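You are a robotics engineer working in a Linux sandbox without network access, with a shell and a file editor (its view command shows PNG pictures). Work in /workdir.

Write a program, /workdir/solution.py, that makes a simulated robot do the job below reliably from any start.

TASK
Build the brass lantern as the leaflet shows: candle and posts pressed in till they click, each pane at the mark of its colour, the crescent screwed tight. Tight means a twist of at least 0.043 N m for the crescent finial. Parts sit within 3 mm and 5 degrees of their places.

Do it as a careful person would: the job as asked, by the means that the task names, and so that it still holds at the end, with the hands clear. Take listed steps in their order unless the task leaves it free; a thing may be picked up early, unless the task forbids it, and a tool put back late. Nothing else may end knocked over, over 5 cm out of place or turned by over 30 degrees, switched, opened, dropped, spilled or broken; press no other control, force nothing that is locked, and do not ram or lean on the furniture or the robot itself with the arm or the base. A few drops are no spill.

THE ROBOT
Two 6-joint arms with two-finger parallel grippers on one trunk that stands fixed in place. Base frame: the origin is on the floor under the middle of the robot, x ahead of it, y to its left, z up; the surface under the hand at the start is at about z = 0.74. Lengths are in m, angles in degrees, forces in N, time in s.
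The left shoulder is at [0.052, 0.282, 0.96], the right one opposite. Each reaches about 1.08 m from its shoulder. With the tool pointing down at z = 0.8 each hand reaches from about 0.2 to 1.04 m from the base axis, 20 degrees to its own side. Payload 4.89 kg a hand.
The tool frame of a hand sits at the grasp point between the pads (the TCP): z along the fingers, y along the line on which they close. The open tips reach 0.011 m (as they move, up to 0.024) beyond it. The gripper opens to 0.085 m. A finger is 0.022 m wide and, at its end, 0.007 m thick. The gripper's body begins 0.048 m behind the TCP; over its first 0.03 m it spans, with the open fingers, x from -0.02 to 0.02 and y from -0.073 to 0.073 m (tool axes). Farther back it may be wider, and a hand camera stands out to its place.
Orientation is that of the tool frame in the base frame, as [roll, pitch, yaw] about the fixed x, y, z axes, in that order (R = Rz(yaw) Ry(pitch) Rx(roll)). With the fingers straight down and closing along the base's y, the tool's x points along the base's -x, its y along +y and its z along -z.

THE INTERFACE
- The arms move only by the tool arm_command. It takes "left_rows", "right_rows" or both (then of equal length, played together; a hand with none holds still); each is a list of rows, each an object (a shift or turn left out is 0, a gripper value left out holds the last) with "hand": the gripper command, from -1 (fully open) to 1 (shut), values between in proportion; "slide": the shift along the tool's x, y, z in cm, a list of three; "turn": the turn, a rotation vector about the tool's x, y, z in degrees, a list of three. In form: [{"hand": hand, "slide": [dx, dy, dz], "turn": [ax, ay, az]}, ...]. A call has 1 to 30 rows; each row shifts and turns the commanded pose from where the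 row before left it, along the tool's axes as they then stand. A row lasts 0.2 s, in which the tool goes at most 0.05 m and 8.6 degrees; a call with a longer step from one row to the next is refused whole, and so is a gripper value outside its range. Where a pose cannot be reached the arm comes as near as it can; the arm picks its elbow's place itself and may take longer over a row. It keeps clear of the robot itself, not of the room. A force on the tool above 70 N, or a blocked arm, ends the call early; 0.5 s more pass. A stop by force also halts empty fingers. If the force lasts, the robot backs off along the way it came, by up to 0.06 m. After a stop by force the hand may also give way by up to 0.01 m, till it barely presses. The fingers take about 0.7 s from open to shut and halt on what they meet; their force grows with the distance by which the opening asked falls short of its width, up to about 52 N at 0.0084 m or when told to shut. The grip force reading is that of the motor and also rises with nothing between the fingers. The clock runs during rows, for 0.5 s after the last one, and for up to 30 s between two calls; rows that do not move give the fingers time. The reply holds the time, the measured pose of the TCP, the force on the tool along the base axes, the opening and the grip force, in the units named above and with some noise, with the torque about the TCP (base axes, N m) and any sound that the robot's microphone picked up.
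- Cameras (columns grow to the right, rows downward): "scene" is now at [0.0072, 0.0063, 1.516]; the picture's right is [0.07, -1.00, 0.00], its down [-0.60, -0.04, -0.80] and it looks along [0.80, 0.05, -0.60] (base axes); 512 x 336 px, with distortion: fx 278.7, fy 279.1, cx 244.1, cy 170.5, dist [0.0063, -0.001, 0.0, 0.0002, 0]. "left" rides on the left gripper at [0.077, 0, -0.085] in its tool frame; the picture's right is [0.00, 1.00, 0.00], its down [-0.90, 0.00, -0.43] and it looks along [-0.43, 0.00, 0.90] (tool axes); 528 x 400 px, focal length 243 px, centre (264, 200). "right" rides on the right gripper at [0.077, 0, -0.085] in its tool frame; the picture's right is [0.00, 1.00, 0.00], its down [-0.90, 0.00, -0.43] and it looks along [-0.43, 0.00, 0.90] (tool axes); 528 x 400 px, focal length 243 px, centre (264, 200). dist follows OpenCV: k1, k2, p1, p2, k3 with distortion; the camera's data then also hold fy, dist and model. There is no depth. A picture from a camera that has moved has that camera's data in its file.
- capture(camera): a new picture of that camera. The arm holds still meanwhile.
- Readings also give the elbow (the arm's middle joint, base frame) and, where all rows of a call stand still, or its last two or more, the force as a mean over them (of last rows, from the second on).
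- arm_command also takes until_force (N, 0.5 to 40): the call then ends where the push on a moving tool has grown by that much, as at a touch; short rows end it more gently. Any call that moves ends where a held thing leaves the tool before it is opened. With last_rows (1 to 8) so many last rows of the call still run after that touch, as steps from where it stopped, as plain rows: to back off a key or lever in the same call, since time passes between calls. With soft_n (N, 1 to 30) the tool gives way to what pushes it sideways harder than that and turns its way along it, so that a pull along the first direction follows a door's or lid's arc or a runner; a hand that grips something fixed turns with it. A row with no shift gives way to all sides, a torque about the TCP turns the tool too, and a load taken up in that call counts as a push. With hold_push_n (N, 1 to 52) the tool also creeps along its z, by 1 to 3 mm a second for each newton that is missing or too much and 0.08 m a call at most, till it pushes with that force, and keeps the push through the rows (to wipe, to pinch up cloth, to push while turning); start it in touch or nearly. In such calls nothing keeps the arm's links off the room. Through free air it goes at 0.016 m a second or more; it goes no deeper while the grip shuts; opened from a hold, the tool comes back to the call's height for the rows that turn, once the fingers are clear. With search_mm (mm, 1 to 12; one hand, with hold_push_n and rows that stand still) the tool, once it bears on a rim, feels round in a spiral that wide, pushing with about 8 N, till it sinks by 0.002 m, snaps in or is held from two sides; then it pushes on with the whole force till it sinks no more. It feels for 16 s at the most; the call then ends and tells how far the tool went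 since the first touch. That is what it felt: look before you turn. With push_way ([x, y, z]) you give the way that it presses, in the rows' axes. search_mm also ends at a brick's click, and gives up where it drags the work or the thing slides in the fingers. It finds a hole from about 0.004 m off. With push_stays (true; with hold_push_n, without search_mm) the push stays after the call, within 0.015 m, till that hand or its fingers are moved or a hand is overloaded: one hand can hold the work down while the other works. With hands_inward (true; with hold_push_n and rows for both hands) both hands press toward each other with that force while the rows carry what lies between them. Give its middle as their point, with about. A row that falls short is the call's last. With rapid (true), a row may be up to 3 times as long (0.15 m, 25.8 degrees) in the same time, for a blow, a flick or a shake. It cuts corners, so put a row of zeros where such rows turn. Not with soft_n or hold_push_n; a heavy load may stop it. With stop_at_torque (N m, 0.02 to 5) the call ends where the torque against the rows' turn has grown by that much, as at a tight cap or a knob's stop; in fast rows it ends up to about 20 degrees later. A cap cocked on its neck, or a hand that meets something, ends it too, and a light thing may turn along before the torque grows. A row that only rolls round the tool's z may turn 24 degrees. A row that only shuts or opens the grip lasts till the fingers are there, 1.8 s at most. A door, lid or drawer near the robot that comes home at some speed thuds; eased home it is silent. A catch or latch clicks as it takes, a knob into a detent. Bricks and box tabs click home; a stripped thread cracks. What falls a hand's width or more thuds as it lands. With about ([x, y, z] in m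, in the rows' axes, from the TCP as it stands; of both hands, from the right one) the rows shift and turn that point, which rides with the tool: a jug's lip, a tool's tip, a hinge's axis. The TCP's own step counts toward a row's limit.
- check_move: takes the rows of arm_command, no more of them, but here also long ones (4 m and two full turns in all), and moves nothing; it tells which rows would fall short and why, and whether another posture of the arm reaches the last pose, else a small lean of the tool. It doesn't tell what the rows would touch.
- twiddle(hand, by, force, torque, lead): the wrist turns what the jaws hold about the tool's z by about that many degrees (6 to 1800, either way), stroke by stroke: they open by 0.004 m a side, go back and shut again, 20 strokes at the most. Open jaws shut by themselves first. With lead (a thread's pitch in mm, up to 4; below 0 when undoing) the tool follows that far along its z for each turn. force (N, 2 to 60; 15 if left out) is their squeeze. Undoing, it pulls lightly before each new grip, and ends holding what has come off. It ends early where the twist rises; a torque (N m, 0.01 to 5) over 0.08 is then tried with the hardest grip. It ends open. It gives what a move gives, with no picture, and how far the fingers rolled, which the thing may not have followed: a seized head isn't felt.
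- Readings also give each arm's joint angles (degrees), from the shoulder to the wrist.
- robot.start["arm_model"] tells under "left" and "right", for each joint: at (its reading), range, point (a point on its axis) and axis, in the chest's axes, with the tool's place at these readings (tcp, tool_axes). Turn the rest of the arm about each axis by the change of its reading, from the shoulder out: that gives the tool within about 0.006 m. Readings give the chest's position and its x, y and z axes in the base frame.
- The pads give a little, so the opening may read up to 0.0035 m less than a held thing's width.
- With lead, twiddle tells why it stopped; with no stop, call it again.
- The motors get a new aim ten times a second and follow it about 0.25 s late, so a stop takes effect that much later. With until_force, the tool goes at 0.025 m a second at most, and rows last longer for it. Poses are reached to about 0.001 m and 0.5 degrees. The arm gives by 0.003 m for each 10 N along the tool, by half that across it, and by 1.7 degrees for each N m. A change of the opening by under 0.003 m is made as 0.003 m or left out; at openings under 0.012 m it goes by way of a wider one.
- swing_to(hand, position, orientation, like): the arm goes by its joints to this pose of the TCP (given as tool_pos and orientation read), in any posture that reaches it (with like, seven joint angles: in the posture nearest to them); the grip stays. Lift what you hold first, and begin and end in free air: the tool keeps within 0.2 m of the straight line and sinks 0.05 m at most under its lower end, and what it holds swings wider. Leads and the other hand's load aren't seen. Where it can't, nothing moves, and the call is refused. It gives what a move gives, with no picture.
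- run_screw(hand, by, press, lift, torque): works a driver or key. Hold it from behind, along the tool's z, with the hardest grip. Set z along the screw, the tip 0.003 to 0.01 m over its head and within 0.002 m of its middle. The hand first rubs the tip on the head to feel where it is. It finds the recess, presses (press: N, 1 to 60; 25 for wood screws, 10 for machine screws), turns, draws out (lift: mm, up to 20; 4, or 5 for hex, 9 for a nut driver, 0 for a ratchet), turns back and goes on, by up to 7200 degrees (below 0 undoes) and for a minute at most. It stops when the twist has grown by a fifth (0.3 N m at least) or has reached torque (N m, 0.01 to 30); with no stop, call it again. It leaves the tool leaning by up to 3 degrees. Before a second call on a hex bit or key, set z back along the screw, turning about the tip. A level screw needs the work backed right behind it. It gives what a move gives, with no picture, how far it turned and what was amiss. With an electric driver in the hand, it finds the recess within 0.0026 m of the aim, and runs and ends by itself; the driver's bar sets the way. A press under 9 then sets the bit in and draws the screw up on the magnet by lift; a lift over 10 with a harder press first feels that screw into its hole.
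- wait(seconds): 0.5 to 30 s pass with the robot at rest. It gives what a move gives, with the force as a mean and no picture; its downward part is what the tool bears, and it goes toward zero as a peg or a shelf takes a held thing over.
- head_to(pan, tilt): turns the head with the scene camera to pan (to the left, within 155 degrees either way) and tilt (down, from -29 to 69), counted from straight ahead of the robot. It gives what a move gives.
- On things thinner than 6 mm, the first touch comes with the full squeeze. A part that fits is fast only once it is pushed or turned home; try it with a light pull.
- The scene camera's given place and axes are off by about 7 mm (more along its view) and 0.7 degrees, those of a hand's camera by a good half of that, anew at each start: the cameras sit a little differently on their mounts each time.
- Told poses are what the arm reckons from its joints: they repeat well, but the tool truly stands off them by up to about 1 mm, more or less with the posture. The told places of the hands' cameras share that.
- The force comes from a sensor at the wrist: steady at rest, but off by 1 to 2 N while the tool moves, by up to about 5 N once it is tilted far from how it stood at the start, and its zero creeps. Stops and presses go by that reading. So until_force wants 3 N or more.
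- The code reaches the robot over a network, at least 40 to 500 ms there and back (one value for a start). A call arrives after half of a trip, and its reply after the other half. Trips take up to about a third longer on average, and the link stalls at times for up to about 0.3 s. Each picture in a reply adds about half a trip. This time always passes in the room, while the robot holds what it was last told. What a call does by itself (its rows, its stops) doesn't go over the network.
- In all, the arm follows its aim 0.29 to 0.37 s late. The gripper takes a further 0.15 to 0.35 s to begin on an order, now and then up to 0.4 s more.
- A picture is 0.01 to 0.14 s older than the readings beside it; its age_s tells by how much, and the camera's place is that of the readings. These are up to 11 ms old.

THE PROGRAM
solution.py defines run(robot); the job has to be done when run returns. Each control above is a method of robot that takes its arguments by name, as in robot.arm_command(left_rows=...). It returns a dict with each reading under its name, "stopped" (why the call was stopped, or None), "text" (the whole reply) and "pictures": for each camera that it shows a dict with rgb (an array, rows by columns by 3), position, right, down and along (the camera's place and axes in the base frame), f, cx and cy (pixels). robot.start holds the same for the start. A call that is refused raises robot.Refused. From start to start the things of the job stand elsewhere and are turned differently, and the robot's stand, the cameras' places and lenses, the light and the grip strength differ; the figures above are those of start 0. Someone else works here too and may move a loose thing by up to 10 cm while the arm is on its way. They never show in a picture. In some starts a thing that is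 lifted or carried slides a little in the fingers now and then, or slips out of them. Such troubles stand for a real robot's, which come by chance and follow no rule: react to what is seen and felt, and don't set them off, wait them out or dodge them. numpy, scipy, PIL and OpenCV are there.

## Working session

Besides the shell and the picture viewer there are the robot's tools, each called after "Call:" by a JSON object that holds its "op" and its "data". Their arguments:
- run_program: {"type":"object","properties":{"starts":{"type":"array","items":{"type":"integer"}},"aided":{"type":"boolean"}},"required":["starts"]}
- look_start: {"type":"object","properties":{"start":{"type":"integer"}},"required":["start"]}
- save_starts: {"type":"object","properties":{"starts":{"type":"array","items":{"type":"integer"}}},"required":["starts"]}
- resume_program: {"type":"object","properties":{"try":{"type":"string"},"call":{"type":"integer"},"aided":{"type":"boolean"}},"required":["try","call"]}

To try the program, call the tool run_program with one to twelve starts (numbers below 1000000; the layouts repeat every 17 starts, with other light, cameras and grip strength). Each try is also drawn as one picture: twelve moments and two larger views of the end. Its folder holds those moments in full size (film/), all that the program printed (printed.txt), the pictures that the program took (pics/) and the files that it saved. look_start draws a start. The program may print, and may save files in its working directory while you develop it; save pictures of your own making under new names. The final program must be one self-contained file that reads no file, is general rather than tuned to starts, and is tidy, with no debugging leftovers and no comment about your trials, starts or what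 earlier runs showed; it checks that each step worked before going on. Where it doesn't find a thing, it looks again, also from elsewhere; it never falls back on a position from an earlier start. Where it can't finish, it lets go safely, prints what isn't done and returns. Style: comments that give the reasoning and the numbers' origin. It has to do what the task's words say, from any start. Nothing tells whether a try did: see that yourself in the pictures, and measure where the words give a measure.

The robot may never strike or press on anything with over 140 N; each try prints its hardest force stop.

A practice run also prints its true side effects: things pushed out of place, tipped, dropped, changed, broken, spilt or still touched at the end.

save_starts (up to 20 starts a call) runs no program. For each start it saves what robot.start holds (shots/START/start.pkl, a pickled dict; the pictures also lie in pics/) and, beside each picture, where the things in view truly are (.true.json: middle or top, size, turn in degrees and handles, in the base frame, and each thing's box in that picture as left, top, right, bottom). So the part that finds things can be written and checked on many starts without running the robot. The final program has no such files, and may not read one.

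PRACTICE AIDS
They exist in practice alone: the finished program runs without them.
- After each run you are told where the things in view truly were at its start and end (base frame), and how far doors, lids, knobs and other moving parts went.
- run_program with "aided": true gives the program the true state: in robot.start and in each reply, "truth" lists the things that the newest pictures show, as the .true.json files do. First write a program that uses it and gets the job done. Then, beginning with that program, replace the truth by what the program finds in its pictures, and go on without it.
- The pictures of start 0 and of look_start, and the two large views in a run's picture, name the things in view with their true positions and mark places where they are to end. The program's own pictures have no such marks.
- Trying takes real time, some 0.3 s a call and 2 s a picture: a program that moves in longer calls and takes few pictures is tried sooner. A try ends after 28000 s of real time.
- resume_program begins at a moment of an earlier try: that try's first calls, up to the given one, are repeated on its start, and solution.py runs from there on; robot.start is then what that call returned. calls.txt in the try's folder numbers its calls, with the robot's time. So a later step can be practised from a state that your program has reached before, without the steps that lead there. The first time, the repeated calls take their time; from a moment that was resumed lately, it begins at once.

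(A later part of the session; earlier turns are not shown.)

```bash
cd /workdir; cat src/a_shapes.py src/b_robot.py
```

```text
"""Builds the brass lantern in the leaflet's order: base, candle, posts, panes, crown, dome, crescent.

The parts are known as simple solids. The hand cameras find them on the green table and measure
them again before every grip and every insertion. The base is first set where both hands reach it
from straight above; one hand then works while the other lends its camera from the side.

Lengths are in m (the solids in mm), angles in degrees, forces in N. A pose is a 4 x 4 matrix.
"""
import heapq
from contextlib import suppress
from functools import lru_cache
from itertools import product

import cv2
import numpy as np
from numpy.linalg import inv as inverse
from scipy.spatial import ConvexHull, cKDTree
from scipy.spatial.distance import cdist
from scipy.spatial.transform import Rotation

MM = 0.001
TABLE = 0.74  # height of the table top, from the task
UP = np.array([0.0, 0.0, 1.0])


class Trouble(Exception):
    """A step did not work out; the text says which and how."""


class Lost(Trouble):
    """A thing is nowhere on the table, so there is no use in trying again."""


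class BoxedIn(Trouble):
    """A part has fallen where its fellows in the rack keep the hands from it."""


# ---------------------------------------------------------------------------------------------
# Poses
# ---------------------------------------------------------------------------------------------

def pose(place=(0, 0, 0), axes=np.eye(3)):
    matrix = np.eye(4)
    matrix[:3, :3], matrix[:3, 3] = axes, place
    return matrix


def shift(x=0.0, y=0.0, z=0.0):
    return pose((x, y, z))


def turn(axis, degrees):
    i, j = {"x": (1, 2), "y": (2, 0), "z": (0, 1)}[axis]
    matrix = np.eye(4)
    matrix[i, i] = matrix[j, j] = np.cos(np.radians(degrees))
    matrix[j, i] = np.sin(np.radians(degrees))
    matrix[i, j] = -matrix[j, i]
    return matrix


def carry(frame, points):
    """Points given in a frame, seen from outside it."""
    return np.asarray(points) @ frame[:3, :3].T + frame[:3, 3]


def nudged(frame, step):
    """The frame shifted by step[:3] and turned by step[3:] (radians), in its own axes."""
    return frame @ pose(step[:3], Rotation.from_rotvec(step[3:]).as_matrix())


def step_between(start, end):
    """The step that nudges start onto end."""
    relative = inverse(start) @ end
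    return np.r_[relative[:3, 3], Rotation.from_matrix(relative[:3, :3]).as_rotvec()]


def apart(start, end):
    """Distance and angle between two poses."""
    step = step_between(start, end)
    return np.linalg.norm(step[:3]), np.degrees(np.linalg.norm(step[3:]))


def yaw_of(frame):
    return np.degrees(np.arctan2(frame[1, 0], frame[0, 0]))


def lean_of(frame):
    return np.degrees(np.arccos(np.clip(frame[2, 2], -1, 1)))


def on_table(x, y, yaw):
    return shift(x, y, TABLE) @ turn("z", yaw)


DOWN = turn("y", 180)  # the tool straight down, its camera on the robot's side


# ---------------------------------------------------------------------------------------------
# The parts as unions of convex pieces. Sizes in mm, measured in close pictures and by the jaws.
# A part's frame sits in the middle of its foot with z up; hexagons have a corner on x.
# ---------------------------------------------------------------------------------------------

STUFFS = ("cloth", "brass", "wood", "white", "red", "green", "blue", "colour")
CLOTH, BRASS, WOOD, WHITE, RED, GREEN, BLUE, COLOUR = range(len(STUFFS))
CORNER = 1 / np.cos(np.radians(30))  # a hexagon's corner radius over its apothem


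def block(stuff, xs, ys, zs, yaw=0):
    return [(stuff, carry(turn("z", yaw), [(x, y, z) for x in xs for y in ys for z in zs]))]


def lathe(stuff, profile, sides=16):
    """A convex (radius, height) profile turned about z."""
    angles = np.arange(sides) * 2 * np.pi / sides
    return [(stuff, np.array([(r * np.cos(a), r * np.sin(a), z) for r, z in profile for a in angles]))]


def hexagon(stuff, profile):
    return lathe(stuff, [(apothem * CORNER, z) for apothem, z in profile], 6)


def ring(stuff, radii, zs, sides):
    angles = np.arange(sides + 1) * 2 * np.pi / sides
    return [(stuff, np.array([(r * np.cos(a), r * np.sin(a), z) for r in radii for z in zs for a in angles[k:k + 2]]))
            for k in range(sides)]


class Shape:
    """Convex pieces, arranged for casting rays, finding outlines and keeping clear."""

    def __init__(self, pieces):
        self.stuffs = np.array([stuff for stuff, _ in pieces])
        planes, edges, self.edge_piece, skin, centres = [], [], [], [], []
        for index, (_, corners) in enumerate(pieces):
            hull = ConvexHull(corners * MM)
            normals = hull.equations[:, :3]
            planes.append(hull.equations[np.unique(hull.equations.round(5), axis=0, return_index=True)[1]])
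            for i, triangle in enumerate(hull.simplices):
                skin.append(self._dotted(hull.points[triangle]))
                centres.append(np.broadcast_to(hull.points.mean(0), skin[-1].shape))
                for k, j in enumerate(hull.neighbors[i]):
                    if i < j and normals[i] @ normals[j] < 0.9999:
                        edges.append([*hull.points[np.delete(triangle, k)], normals[i], normals[j]])
                        self.edge_piece.append(index)
        self.planes = np.vstack(planes)
        self.first_plane = np.cumsum([0] + [len(p) for p in planes[:-1]])
        self.edges, self.edge_piece = np.array(edges), np.array(self.edge_piece)
        self.pieces = [corners * MM for _, corners in pieces]
        self.corners = np.vstack(self.pieces)
        self.middle = (self.corners.min(0) + self.corners.max(0)) / 2
        self.radius = np.linalg.norm(self.corners - self.middle, axis=1).max()
        skin, centres = np.vstack(skin), np.vstack(centres)
        fine, coarse = (np.unique((skin / (mm * MM)).round(), axis=0, return_index=True)[1] for mm in (3, 7))
        self.skin, self.coarse_skin = skin[fine], skin[coarse]
        self.core = 0.6 * skin[coarse] + 0.4 * centres[coarse]  # points well inside

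    @staticmethod
    def _dotted(triangle):
        """Points about 3 mm apart on a triangle."""
        n = int(np.linalg.norm(triangle - np.roll(triangle, 1, 0), axis=1).max() / (3 * MM)) + 1
        i, j = np.triu_indices(n + 1)
        return np.c_[i, j - i, n - j] / n @ triangle

    def cast(self, origin, rays):
        """Where each ray first meets the shape (in ray lengths; inf if never), and which stuff."""
        depth, stuff = np.full(len(rays), np.inf), np.full(len(rays), -1)
        toward = self.middle - origin
        near = toward @ toward - (rays @ toward) ** 2 / (rays ** 2).sum(1) < self.radius ** 2
        if near.any():
            slope = rays[near] @ self.planes[:, :3].T + 1e-12
            cross = -(self.planes[:, :3] @ origin + self.planes[:, 3]) / slope
            enter = np.maximum.reduceat(np.where(slope < 0, cross, -np.inf), self.first_plane, 1)
            leave = np.minimum.reduceat(np.where(slope > 0, cross, np.inf), self.first_plane, 1)
            enter[(enter > leave) | (enter < 0)] = np.inf
            depth[near], stuff[near] = enter.min(1), self.stuffs[enter.argmin(1)]
        return depth, stuff


SOCKET_RADIUS, SLOT_RADIUS = 58 * MM, 50.2 * MM


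@lru_cache(None)
def base_shape(marks=(COLOUR,) * 6):
    pieces = hexagon(BRASS, [(68.9, 0), (68.9, 4.5), (65.7, 10)]) + hexagon(BRASS, [(43, 6), (43, 12)])
    pieces += ring(BRASS, (42.5 * CORNER, 65.7 * CORNER), (8, 27.9), 6) + ring(BRASS, (18.7, 22.5), (12, 22), 12)
    for side, stuff in enumerate(marks):
        pieces += block(stuff, (56.9, 63.8), (-17, 17), (27.8, 28), 30 + 60 * side)
        pieces += block(stuff, (65.6, 65.8), (-17, 17), (14, 24), 30 + 60 * side)
    return Shape(pieces)


@lru_cache(None)
def pane_shape(stuff=COLOUR):
    return Shape(block(BRASS, (-20.4, 20.4), (-2.2, 2.2), (0, 99.5))
                 + block(stuff, (-17.4, 17.4), (-2.25, 2.25), (3, 96.4)))


def crescent_pieces():
    """Between a circle of 16.5 mm round z = 37.5 and one of 12.5 mm round z = 42, which meet in the horns."""
    outer, inner = np.radians(np.linspace(-133, 133, 13)), np.radians(np.linspace(-112, 112, 13))
    rims = np.stack([np.c_[16.5 * np.sin(outer), 37.5 - 16.5 * np.cos(outer)],
                     np.c_[12.5 * np.sin(inner), 42 - 12.5 * np.cos(inner)]], 1)
    return [(BRASS, np.array([(x, y, z) for x, z in rims[k:k + 2].reshape(4, 2) for y in (-2, 2)])) for k in range(12)]


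CANDLE = Shape(lathe(WHITE, [(18, 0), (18, 45)], 20) + lathe(BRASS, [(2, 45), (4.5, 51), (0.5, 63)], 8))
POST = Shape(lathe(BRASS, [(4, 0), (4, 14)], 12) + lathe(BRASS, [(5.3, 14), (5.3, 98)], 12)
             + lathe(BRASS, [(6.7, 14), (6.7, 16), (5.3, 19)], 12) + lathe(BRASS, [(5.3, 51), (6.4, 56), (5.3, 61)], 12)
             + lathe(BRASS, [(5.3, 93), (6.8, 96), (6.8, 98.5)], 12)
             + lathe(BRASS, [(2.9, 98), (2.9, 106), (0.7, 113)], 12))
CROWN = Shape(ring(BRASS, (36 * CORNER, 62 * CORNER), (5, 14), 6) + ring(BRASS, (58 * CORNER, 62 * CORNER), (0, 5), 6))
DOME = Shape(hexagon(BRASS, [(35, 0), (35, 7.5)]) + hexagon(BRASS, [(43, 7.5), (43, 11.5)])
             + lathe(BRASS, [(35, 11.5), (39, 19), (40, 27), (37, 36), (28, 46), (11, 57)], 24)
             + lathe(BRASS, [(10.4, 55), (10.4, 74)]) + lathe(BRASS, [(2.5, 74), (2.5, 83)], 8))
FINIAL = Shape(lathe(BRASS, [(11.75, 0), (11.75, 12.5), (8.5, 16), (3, 18)]) + lathe(BRASS, [(2.8, 17), (2.8, 22)], 8)
               + crescent_pieces())
POST_RACK = Shape(block(WOOD, (-80, 80), (-50, 50), (0, 23.5)))
PANE_RACK = Shape(block(WOOD, (-100, 100), (-55, 55), (0, 26)))
# Where the parts stand in their racks.
POST_HOLES = [shift(x * MM, y * MM, 10 * MM) for y in (-28, 28) for x in (-55, 0, 55)]
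PANE_GROOVES = [shift(x * MM, y * MM, 8 * MM) for y in (-32, 32) for x in (-65, 0, 65)]


def resting(shape, tipped):
    """The pose of a shape that lies tipped like this, its middle over the origin."""
    x, y, _ = carry(tipped, shape.middle)
    return shift(-x, -y, -carry(tipped, shape.corners)[:, 2].min()) @ tipped


class Kind:
    """How a sort of thing rests, is gripped and goes in. Lengths in mm.

    period     the turn about z after which it is the same again; ROUND if any turn will do
    rests      the ways in which it can lie on the table
    top_grip   (point between the pads, level of the fingertips, width there, room for each finger, steepest tilt)
    side_grip  for one that lies: (distances along its axis, the best first; width there)
    depth      how far it sinks into its place
    aside      how far outside that place it is held up to the cameras, so that the cloth shows behind it
    press      for one that clicks: (level of its upper shoulder, opening at which the fingertips bear on that)"""

    def __init__(self, name, shape, period, rests=(np.eye(4),), top_grip=None, side_grip=None,
                 depth=0, aside=0, press=None):
        self.name, self.shape, self.period = name, shape, period
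        self.rests = [resting(shape, tipped) for tipped in rests]
        self.top_grip, self.side_grip, self.press = top_grip, side_grip, press
        self.depth, self.aside = depth * MM, aside * MM


ROUND = 30  # steps in which a free turn is tried
KINDS = {kind.name: kind for kind in [
    Kind("base", base_shape(), 60, top_grip=((0, 0, 26), 13.3, 44.8, 4.8, 33)),  # by the candle's cup
    Kind("post rack", POST_RACK, 180),
    Kind("pane rack", PANE_RACK, 180),
    Kind("crown", CROWN, 60, top_grip=((0, 49, 10), 2, 26, 8, 36), depth=15),
    Kind("dome", DOME, 60, top_grip=((0, 0, 68), 58.5, 20.8, 9, 36), depth=8, aside=125),
    Kind("candle", CANDLE, ROUND, rests=(turn("y", 90), np.eye(4)), top_grip=((0, 0, 35), 25, 36, 7, 12),
         side_grip=([11], 36), depth=13, aside=100, press=(45, 15)),
    Kind("finial", FINIAL, ROUND, rests=(turn("x", -102),), top_grip=((0, 0, 28), 21, 4, 10, 0),
         side_grip=([4], 23.5), depth=11, aside=80),
    Kind("post", POST, ROUND, rests=(turn("y", 90),), top_grip=((0, 0, 96), 70, 13.4, 8, 36),
         side_grip=([35, 56, 78, 18, 95], 12.7), depth=14, aside=60, press=(98.5, 7)),
    Kind("pane", pane_shape(), 180, rests=(turn("x", 90), turn("y", 90)), top_grip=((0, 0, 90), 72, 4.4, 7, 24),
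         side_grip=([35, 48, 15, 62, 78, 92], 40.8), depth=16, aside=50)]}


class Thing:
    """A part or rack and where it is believed to be."""

    def __init__(self, kind, frame=np.eye(4), on=None, berths=()):
        self.kind, self.name, self.frame = KINDS[kind], kind, frame
        self.shape, self.period, self.colour = self.kind.shape, self.kind.period, None
        self.on = on  # the rack or base that it stands in
        self.berths = [(on, berth) for berth in berths]  # where in a rack or the base it can stand
        self.doubted = False  # whether it has to be looked for
        self.home = self.clicked = False  # whether it was felt to go into its place, and heard to click

    @property
    def middle(self):
        return carry(self.frame, self.shape.middle)

    def laid(self, up=UP):
        """The pose in which it would lie or stand on the table, with that side on top which now faces a direction."""
        spins = range(0, 360, 5 if self.period == ROUND else self.period)
        tops = [(self.frame @ turn("z", spin))[:3, :3] @ rest[2, :3] for rest, spin in product(self.kind.rests, spins)]
        top = max(tops + [self.frame[:3, 2]], key=lambda top: top @ up)
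        heading = np.degrees(np.arctan2(top[1], top[0]))
        tip = turn("z", heading) @ turn("y", -np.degrees(np.arccos(np.clip(top[2], -1, 1)))) @ turn("z", -heading)
        return shift(*self.middle[:2], TABLE) @ resting(self.shape, tip @ self.frame)


# ---------------------------------------------------------------------------------------------
# The arms as geometry. Link lengths and joint ranges are those of robot.start["arm_model"].
# ---------------------------------------------------------------------------------------------

UPPER_ARM, FOREARM, WRIST_OFFSET, WRIST_LINK, TOOL_LENGTH = 0.425, 0.392, 0.134, 0.1, 0.2418
# Narrower than the joints' ranges: short of the stretched elbow and of the wrist's singular line.
JOINT_LOW = np.array([-60, -60, 12, -55, 20, -170])
JOINT_HIGH = np.array([70, 105, 150, 200, 160, 170])
FULL_OPENING = 0.085


def shoulder(side):
    """side is 1 for the right arm and -1 for the left."""
    return np.array([0.06, -0.42 * side, 0.96])


def joints_for(side, tool):
    """The joint angles for a tool pose with the elbow up; the elbow comes out stretched if it is too far."""
    along = tool[:3, 2]
    wrist = tool[:3, 3] - TOOL_LENGTH * along - shoulder(side)
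    heading = np.arctan2(wrist[1], wrist[0]) - side * np.arcsin(min(1, WRIST_OFFSET / np.hypot(*wrist[:2])))
    ahead = np.array([np.cos(heading), np.sin(heading), 0])
    across = np.array([-ahead[1], ahead[0], 0])
    link = np.array([-along[2] * across[1], along[2] * across[0], along @ ahead])
    link /= np.linalg.norm(link) + 1e-12
    out, up = (wrist - WRIST_LINK * link) @ ahead, wrist[2] - WRIST_LINK * link[2]
    bend = (out ** 2 + up ** 2 - UPPER_ARM ** 2 - FOREARM ** 2) / (2 * UPPER_ARM * FOREARM)
    elbow = np.arccos(np.clip(bend, -1, 1))
    lift = np.arctan2(out, up) - np.arctan2(FOREARM * np.sin(elbow), UPPER_ARM + FOREARM * np.cos(elbow))
    return np.degrees([side * heading, lift, elbow, lift + elbow + np.arctan2(link[2], link @ ahead),
                       np.arccos(np.clip(side * along @ across, -1, 1)),
                       side * np.arctan2(link @ tool[:3, 1], -link @ tool[:3, 0])])


def within_reach(joints):
    return bool(np.all(joints > JOINT_LOW) and np.all(joints < JOINT_HIGH))


def skeleton(side, joints):
    """The tool's pose and the arm's links, each as (one end, other end, radius)."""
    heading, lift, elbow, pitch, swing, roll = np.radians(joints) * [side, 1, 1, 1, 1, side]
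    ahead = np.array([np.cos(heading), np.sin(heading), 0])
    across = np.array([-ahead[1], ahead[0], 0])
    inward = side * across
    bend = shoulder(side) + UPPER_ARM * (np.sin(lift) * ahead + np.cos(lift) * UP)
    end = bend + FOREARM * (np.sin(lift + elbow) * ahead + np.cos(lift + elbow) * UP)
    slope = pitch - lift - elbow
    link = np.cos(slope) * ahead + np.sin(slope) * UP
    knuckle = end + WRIST_OFFSET * inward
    wrist = knuckle + WRIST_LINK * link
    along = np.cos(swing) * inward + np.sin(swing) * (np.sin(slope) * ahead - np.cos(slope) * UP)
    x = -np.cos(roll) * link - np.sin(roll) * np.cross(along, link)
    tool = pose(wrist + TOOL_LENGTH * along, np.c_[x, np.cross(along, x), along])
    # The radii and the housings that stand out past the joints are judged from pictures of the arm. The forearm
    # is given a margin, since in a hand-over its end passes close to the lantern.
    return tool, [(shoulder(side) + 0.138 * inward, bend + 0.138 * inward, 0.06),
                  (bend + 0.16 * inward, bend, 0.062), (bend, end + 0.04 * (end - bend), 0.06),
                  (end - 0.025 * inward, knuckle, 0.045), (knuckle - 0.025 * link, wrist, 0.045),
                  (wrist - 0.025 * along, wrist + 0.11 * along, 0.043)]


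def tip_reach(opening):
    """How far the fingertips stand beyond the TCP: they swing forward as the jaws shut (felt on the table)."""
    return np.interp(opening, [0.01, 0.036, 0.06, 0.085], [0.0244, 0.0229, 0.0187, 0.0106])


def packed(xs, ys, zs, radius):
    """Balls (x, y, z, radius) that fill a box."""
    rows = [np.linspace(min(ends) + radius, max(ends) - radius, int(np.ceil(np.ptp(ends) / radius / 1.2 - 0.66)))
            for ends in (xs, ys, zs)]
    return [(x, y, z, radius) for x in rows[0] for y in rows[1] for z in rows[2]]


@lru_cache(None)
def gripper_balls(opening_mm):
    """The gripper in its tool frame: the task's sizes, completed from pictures of one hand by the other."""
    tip, pad = tip_reach(opening_mm * MM) / MM, opening_mm / 2
    finger = packed((-11, 11), (pad, pad + 7), (tip - 38, tip), 3.5)
    finger += [(x, y, tip, 0) for x in (-11, 11) for y in (pad, pad + 7)]
    finger += packed((-11, 11), (pad + 4, pad + 13), (tip - 38, tip - 6.5), 4.5)
    finger += packed((-19, 19), (pad, pad + 30), (-60, tip - 37), 8)
    finger += packed((-20, 20), (25, 66 + 0.085 * opening_mm), (-100, tip - 55), 12)
    balls = finger + [(x, -y, z, r) for x, y, z, r in finger] + packed((-20, 20), (-38, 38), (-95, -48), 13)
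    balls += [(0, 0, -118, 40)] + packed((35, 102), (-22, 22), (-122, -86), 12)  # the flange and the camera
    balls += packed((-60, -30), (-20, 20), (-127, -81), 12)
    return np.array(balls) * MM


def hand_balls(tool, opening):
    balls = gripper_balls(round(opening / MM))
    return np.c_[carry(tool, balls[:, :3]), balls[:, 3]]


def arm_balls(side, joints, opening):
    """The tool's pose and the whole arm as balls."""
    tool, links = skeleton(side, joints)
    balls = [hand_balls(tool, opening)]
    for start, end, radius in links:
        share = np.linspace(0, 1, int(np.linalg.norm(end - start) / 0.035) + 2)[:, None]
        balls.append(np.c_[start + share * (end - start), np.full(len(share), radius)])
    return tool, np.vstack(balls)


def gap_between(one, other, enough):
    """The least gap between two sets of balls, if it is under enough."""
    def near(balls, others):
        low, high = (others[:, :3] - others[:, 3:]).min(0), (others[:, :3] + others[:, 3:]).max(0)
        centres, radii = balls[:, :3], balls[:, 3:]
        return balls[np.all((centres + radii > low - enough) & (centres - radii < high + enough), 1)]

    one, other = near(one, other), near(other, one)
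    return (cdist(one[:, :3], other[:, :3]) - one[:, 3:] - other[:, 3]).min(initial=enough)
```

```bash
cd /workdir; cat src/d_cell.py
```

```text
# ---------------------------------------------------------------------------------------------
# Moving: what to keep clear of, a way round it, and the calls to the robot
# ---------------------------------------------------------------------------------------------

ROOMY = 0.04  # a gap that leaves nothing to wish for
TIGHT = 0.008  # the least gap on a journey: the arm follows late and cuts corners a little
SLIDE = 0.02  # how far a part can slide down in the fingers unnoticed: they overlap it by little more
ROW_SLIDE, ROW_TURN = 0.045, 8.0  # just under the most that a row may take
ABOVE_ALL = TABLE + 0.135  # no loose part stands higher than a post in its rack
GIVE_ALONG, GIVE_ACROSS = 0.3 * MM, 0.15 * MM  # how far the arm gives for each N, from the task
NOTHING = np.zeros((0, 3))
STILL = [{}] * 3  # rows after which the force is told as a mean


def jaw_row(opening):
    return {"hand": 1 - 2 * opening / FULL_OPENING}


class NoWay(Trouble):
    """No clear way was found, and nothing has moved."""


class Arm:
    def __init__(self, name, side, start):
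        self.name, self.side, self.eye = name, side, Eye(start["pictures"][name]["rgb"])
        self.home = shift(0.55, -0.34 * side, 1.02) @ DOWN  # out of the other's way and above all things
        self.retreat = shift(0.46, -0.42 * side, 1.1) @ DOWN  # still farther out of it
        self.other = None
        self.load, self.attempts = None, 0  # the thing that it holds, and how often it has tried to put that in
        self.gripped = self.in_hand = np.eye(4)  # the load's pose in the tool frame: at the grip, and as last measured
        self.read(start)

    def read(self, reply):
        axes = Rotation.from_euler("xyz", reply[self.name + "_orientation"], degrees=True).as_matrix()
        self.tool, self.opening = pose(reply[self.name + "_tool_pos"], axes), reply[self.name + "_width"]
        self.force, self.torque = np.array(reply[self.name + "_ft_force"]), np.array(reply[self.name + "_ft_torque"])
        self.joints = joints_for(self.side, self.tool)
        self.roll = self.side * self.joints[5]  # the wrist's turn, counted about the tool's z
        if self.load:
            self.load.frame = self.tool @ self.in_hand

    def hold(self, thing):
        self.load, thing.on, self.attempts = thing, None, 0
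        self.gripped = self.in_hand = inverse(self.tool) @ thing.frame

    def reaches(self, tool):
        return within_reach(joints_for(self.side, tool))

    def balls(self, tool=None, opening=None):
        joints = self.joints if tool is None else joints_for(self.side, tool)
        return arm_balls(self.side, joints, opening or self.opening)[1]

    def cargo(self):
        """Points on the load, in the tool frame."""
        return carry(self.in_hand, self.load.shape.coarse_skin) if self.load else NOTHING

    def effort(self, tool):
        """Roughly how far it is to a pose, in m; a turn of the wrist takes as long as 0.3 m for each radian."""
        turns = np.radians(joints_for(self.side, tool) - self.joints)[3:]
        return np.hypot(np.linalg.norm(tool[:3, 3] - self.tool[:3, 3]), 0.3 * np.linalg.norm(turns))


def padded(balls):
    """The bigger a ball, the less exactly it follows the arm."""
    return np.c_[balls[:, :3], balls[:, 3] + 0.2 * np.maximum(balls[:, 3] - 4.5 * MM, 0)]


class Space:
    """What one arm has to keep clear of: table, room, things, and the other arm if its balls are given."""

    def __init__(self, cell, arm, spared=(), beside=None):
        things = [thing for thing in cell.things if thing is not arm.load and thing not in spared]
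        self.tree = cKDTree(np.vstack([cell.backdrop] + [carry(thing.frame, thing.shape.skin) for thing in things]))
        self.arm, self.floor, self.beside = arm, cell.floor, None if beside is None else padded(beside)
        now = padded(arm.balls())
        self.left = max(cell.left, (now[:, 1] + now[:, 3]).max())
        self.right = min(cell.right, (now[:, 1] - now[:, 3]).min())
        if arm.load:  # a post that topples reaches 0.11 m, and may roll on
            self.hazards = 2 * ramp(TableMap.distance_to(things), 0.11, 0) + 2 * ramp(cell.to_edge, 0.2, 0.05)

    def risk(self, tool):
        """The harm of a slip here: least when low over open cloth, more when high or near things or the edge."""
        if not self.arm.load:
            return 0
        corners = carry(tool @ self.arm.in_hand, self.arm.load.shape.corners)
        return self.hazards[TableMap.cells(corners.mean(0))] + (corners[:, 2].min() - TABLE) / 0.1

    def snags(self, tool, cargo):
        """Whether the cargo would catch on something if it had slid down in the fingers."""
        return np.isfinite(self.tree.query(carry(tool, cargo) - SLIDE * UP, distance_upper_bound=5 * MM)[0]).any()

    def gap(self, joints, opening, cargo=NOTHING):
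        """The least gap round the arm and its cargo, up to ROOMY."""
        tool, balls = arm_balls(self.arm.side, joints, opening)
        balls = np.vstack([padded(balls), np.c_[carry(tool, cargo), np.full(len(cargo), MM)]])
        centres, radii = balls[:, :3], balls[:, 3]
        gaps = [ROOMY, (centres[:, 2] - radii)[centres[:, 0] > 0.25].min(initial=9) - self.floor,
                TIGHT + (np.minimum(self.left - centres[:, 1], centres[:, 1] - self.right) - radii).min()]
        for some in (radii < 0.02, radii >= 0.02):
            distance = self.tree.query(centres[some], distance_upper_bound=ROOMY + radii[some].max())[0]
            gaps.append((distance - radii[some]).min())
        if self.beside is not None:
            gaps.append(gap_between(balls, self.beside, ROOMY))
        return min(gaps)

    def gap_at(self, tools, opening, cargo=NOTHING):
        """The least gap over some tool poses; far below zero if one is out of reach."""
        postures = [joints_for(self.arm.side, tool) for tool in tools]
        return min(self.gap(joints, opening, cargo) for joints in postures) if all(map(within_reach, postures)) else -1


def line(start, end, pace, turn_pace=ROW_TURN):
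    """Poses along the straight line after start, no farther apart than the paces."""
    distance, angle = apart(start, end)
    count, step = int(max(distance / pace, angle / turn_pace)) + 1, step_between(start, end)
    return [nudged(start, step * (k + 1) / count) for k in range(count)]


def waypoints(arm, goal, dice):
    """Joint angles by way of which a journey may go: above, behind and beside its ends, and with dice some at random.
    With a load there are low ones too, in rings round the ends and the middle."""
    tools = [arm.home]
    for end in (arm.tool, goal):
        inward = (shoulder(arm.side) - end[:3, 3]) * [1, 1, 0]
        inward /= np.linalg.norm(inward)
        for rise in (0.04, 0.11, 0.2):
            raised = (shift(*(rise * UP + pull * inward)) @ end for pull in np.arange(0, 0.2, 0.02))
            tools.append(next(filter(arm.reaches, raised), end))
        tools += [end @ shift(z=-0.08), shift(*(0.03 * UP + 0.13 * inward)) @ end, pose(arm.home[:3, 3], end[:3, :3])]
        if dice:
            tools += [nudged(shift(z=0.08) @ end, dice.normal(0, [0.08] * 3 + [0.3] * 3)) for _ in range(20)]
            tools += [shift(*(far * axis)) @ end for far in (-0.07, 0.07) for axis in (end @ arm.in_hand)[:3, :3].T]
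    for share, radius in ((0, 0.08), (0, 0.17), (0.5, 0.15), (0.5, 0.28), (1, 0.1), (1, 0.2)) if arm.load else ():
        tool = nudged(arm.tool, share * step_between(arm.tool, goal))
        drop = carry(tool, arm.cargo())[:, 2].min() - TABLE - ROOMY if radius > 0.09 else 0
        tools += [shift(*carry(turn("z", heading), [radius, 0, -drop])) @ tool for heading in range(0, 360, 45)]
    return [joints_for(arm.side, tool) for tool in tools if arm.reaches(tool)]


def route(space, goal, dice):
    """Tool poses along a short, roomy and safe way to the goal, or None. The legs are straight in the joints' angles,
    so they stay within reach; they are tested only as the search (A*) comes to need them. From a tight end the gap
    has to widen at once; a thorough search, with dice, lets it stay as tight for a hand's width."""
    arm, opening, cargo = space.arm, space.arm.opening, space.arm.cargo()
    nodes = [arm.joints, joints_for(arm.side, goal)]
    ends = [(tool, space.gap(joints, opening, cargo)) for tool, joints in zip((arm.tool, goal), nodes)]
    if not arm.reaches(goal) or ends[1][1] < 0:
        return None
    nodes += [joints for joints in waypoints(arm, goal, dice) if space.gap(joints, opening, cargo) > TIGHT]

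    def between(a, b, share):
        return nodes[a] + share * (nodes[b] - nodes[a])

    @lru_cache(None)
    def span(a, b):
        """A leg's length, and the same weighted with the risk."""
        tools = [skeleton(arm.side, between(a, b, share))[0] for share in np.linspace(0, 1, 9 if arm.load else 4)]
        steps = [np.hypot(far, 0.3 * np.radians(angle)) + 1e-6 for far, angle in map(apart, tools, tools[1:])]
        return sum(steps), sum(step * (1 + space.risk(tool)) for step, tool in zip(steps, tools[1:]))

    def length(a, b):
        return span(min(a, b), max(a, b))[0]

    def price(a, b):
        return span(min(a, b), max(a, b))[1]

    def walk(a, b):
        """A leg's cost and poses. No step is longer than the gap, so nothing is missed and tight spots are slow."""
        share, cost, tools, gap = 0, price(a, b), [], space.gap(nodes[a], opening, cargo)
        while share < 1:
            step = np.clip(gap, 5 * MM, 0.025 if arm.load else ROOMY)
            share = min(share + step / length(a, b), 1)
            tools.append(skeleton(arm.side, between(a, b, share))[0])
            gap = space.gap(between(a, b, share), opening, cargo)
            if gap < min(TIGHT, *(at_end - 1.5 * MM + 0.1 * max(apart(end, tools[-1])[0] - 0.1 * bool(dice), 0)
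                                  for end, at_end in ends)):
                return None
            cost += step * (5 * (1 - gap / ROOMY) ** 2 + 30 * space.snags(tools[-1], cargo))
        return cost, tools

    queue, ways = [(0, 0, 0, 0, [])], {}
    while queue:
        _, cost, a, b, tools = heapq.heappop(queue)
        if b in ways:
            continue
        if tools is None:
            leg = walk(a, b)
            if leg:
                heapq.heappush(queue, (cost + leg[0] + length(b, 1), cost + leg[0], a, b, leg[1]))
            continue
        ways[b] = ways[a] + ways[a][-1:] + tools if b else []  # with a pause at each corner
        if b == 1:
            return ways[b]
        for c in set(range(len(nodes))) - set(ways):
            heapq.heappush(queue, (cost + 0.05 + price(b, c) + length(c, 1), cost + 0.05, b, c, None))
    return None


class Cell:
    """The robot and what is known of the things round it."""

    def __init__(self, robot):
        self.robot = robot
        self.arms = left, right = Arm("left", -1, robot.start), Arm("right", 1, robot.start)
        left.other, right.other = right, left
        self.things, self.heard, self.to_edge = [], [], None
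        self.setbacks, self.dice = 0, np.random.default_rng(0)  # how often the present step has failed
        # Until the table has been seen: stay above all parts and short of the leaflet and the side wall.
        self.floor, self.left, self.right = ABOVE_ALL, 0.59, -0.59
        self.backdrop = np.array([(1.07 + 0.27 * up, y, TABLE + up)
                                  for y, up in product(np.arange(-0.5, 0.5, 0.01), np.arange(0, 0.3, 0.01))])

    def whim(self):
        """Added to the cost of each choice, so that a step that has failed is not repeated in just the same way."""
        return 0.15 * self.setbacks * self.dice.random()

    def group(self, thing):
        """A thing with all that stands in it."""
        return [thing] + [other for other in self.things if other.on is thing]

    def vacant(self, thing):
        """Those of a part's berths in which no other stands, each as (rack or base, pose)."""
        taken = [other.frame for other in self.things if other.on and other.kind is thing.kind and other is not thing]
        return [(stand, stand.frame @ berth) for stand, berth in thing.berths
                if all(apart(frame, stand.frame @ berth)[0] > 0.015 for frame in taken)]

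    def holder(self, thing):
        return next((arm for arm in self.arms if arm.load is thing), None)

    def view(self, arm, reply):
        return View(arm.eye, arm.tool, np.vstack([arm.balls(), arm.other.balls()]), reply["pictures"][arm.name]["rgb"])

    def look(self, arm):
        """A new picture. Any thing on the table that it belies is marked for a search."""
        view = self.view(arm, self.robot.capture(camera=arm.name))
        for thing in self.things:
            if not thing.on and not self.holder(thing) and view.belies(thing):
                thing.doubted = True
        return view

    def command(self, arm, rows, **options):
        """Plays rows, and tells whether one of the stops in the options ended them."""
        opening = arm.opening
        for first in range(0, len(rows), 30):
            reply = self.robot.arm_command(**{arm.name + "_rows": rows[first:first + 30]}, **options)
            self.heard.append(reply.get("heard") or "")
            for either in self.arms:
                either.read(reply)
            if reply["stopped"]:
                break
        # A stop halts the fingers, so after one they may be empty without having shut.
        emptied = reply["stopped"] and ("left the tool" in reply["stopped"] or arm.opening < opening - 3 * MM)
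        for either in self.arms:
            if either.load and (either.opening < 2 * MM or either is arm and emptied):
                thing, either.load = either.load, None
                thing.frame = shift(*thing.middle[:2], TABLE) @ resting(thing.shape, thing.frame)
                thing.doubted = True
                raise Trouble(f"the {thing.name} slipped out of the {either.name} hand")
        if reply["stopped"] and not options:
            for thing in self.things:
                pushed = np.linalg.norm(thing.middle - arm.tool[:3, 3]) < thing.shape.radius + 0.15
                thing.doubted |= pushed and not thing.on and not self.holder(thing)
            raise Trouble(f"the {arm.name} arm was stopped: {reply['stopped']}")
        return bool(reply["stopped"])

    def follow(self, arm, tools, settle=False, **options):
        """Moves through tool poses, reckoned from the measured pose so that errors don't add up."""
        rows, last = [], arm.tool
        for tool in tools:
            for ahead in line(last, tool, ROW_SLIDE):
                step, last = step_between(last, ahead), ahead
                rows.append({"slide": (100 * step[:3]).tolist(), "turn": np.degrees(step[3:]).tolist()})
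        return self.command(arm, rows + (STILL if settle else []), **options)

    def glide(self, arm, goal, pace=0.012, **options):
        return self.follow(arm, line(arm.tool, goal, pace, ROW_TURN * pace / ROW_SLIDE * 2), **options)

    def trim(self, arm, goal, point):
        """Brings a point of the tool frame within 0.3 mm of its goal; friction leaves a move short by up to 1 mm."""
        for _ in range(3):
            if np.linalg.norm(carry(arm.tool, point) - carry(goal, point)) > 0.3 * MM:
                self.glide(arm, goal)

    def jaws(self, arm, opening):
        self.command(arm, [jaw_row(opening)])

    def go(self, arm, goal, thorough=False):
        way = route(Space(self, arm, beside=arm.other.balls()), goal, self.dice if thorough else None)
        if way:
            self.follow(arm, way)
            if apart(arm.tool, goal)[0] > 0.01:
                raise Trouble(f"the {arm.name} arm fell short of its goal")
        return bool(way)

    def park(self, arm):
        return apart(arm.tool, arm.home)[0] < 0.01 or self.go(arm, arm.home) or self.go(arm, arm.home, True)

    def travel(self, arm, goal, opening=None):
        """Goes round all things to a pose, with the other arm moved aside if need be, and sets the empty jaws."""
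        if opening and opening < arm.opening - 3 * MM:
            self.jaws(arm, opening)
        if not self.go(arm, goal):
            if not arm.other.load:
                self.park(arm.other)
            if not (self.go(arm, goal) or self.go(arm, goal, True)
                    or not arm.other.load and self.go(arm.other, arm.other.retreat) and self.go(arm, goal, True)):
                raise NoWay(f"there is no clear way for the {arm.name} arm")
        if opening and opening > arm.opening + 3 * MM:
            self.jaws(arm, opening)
```

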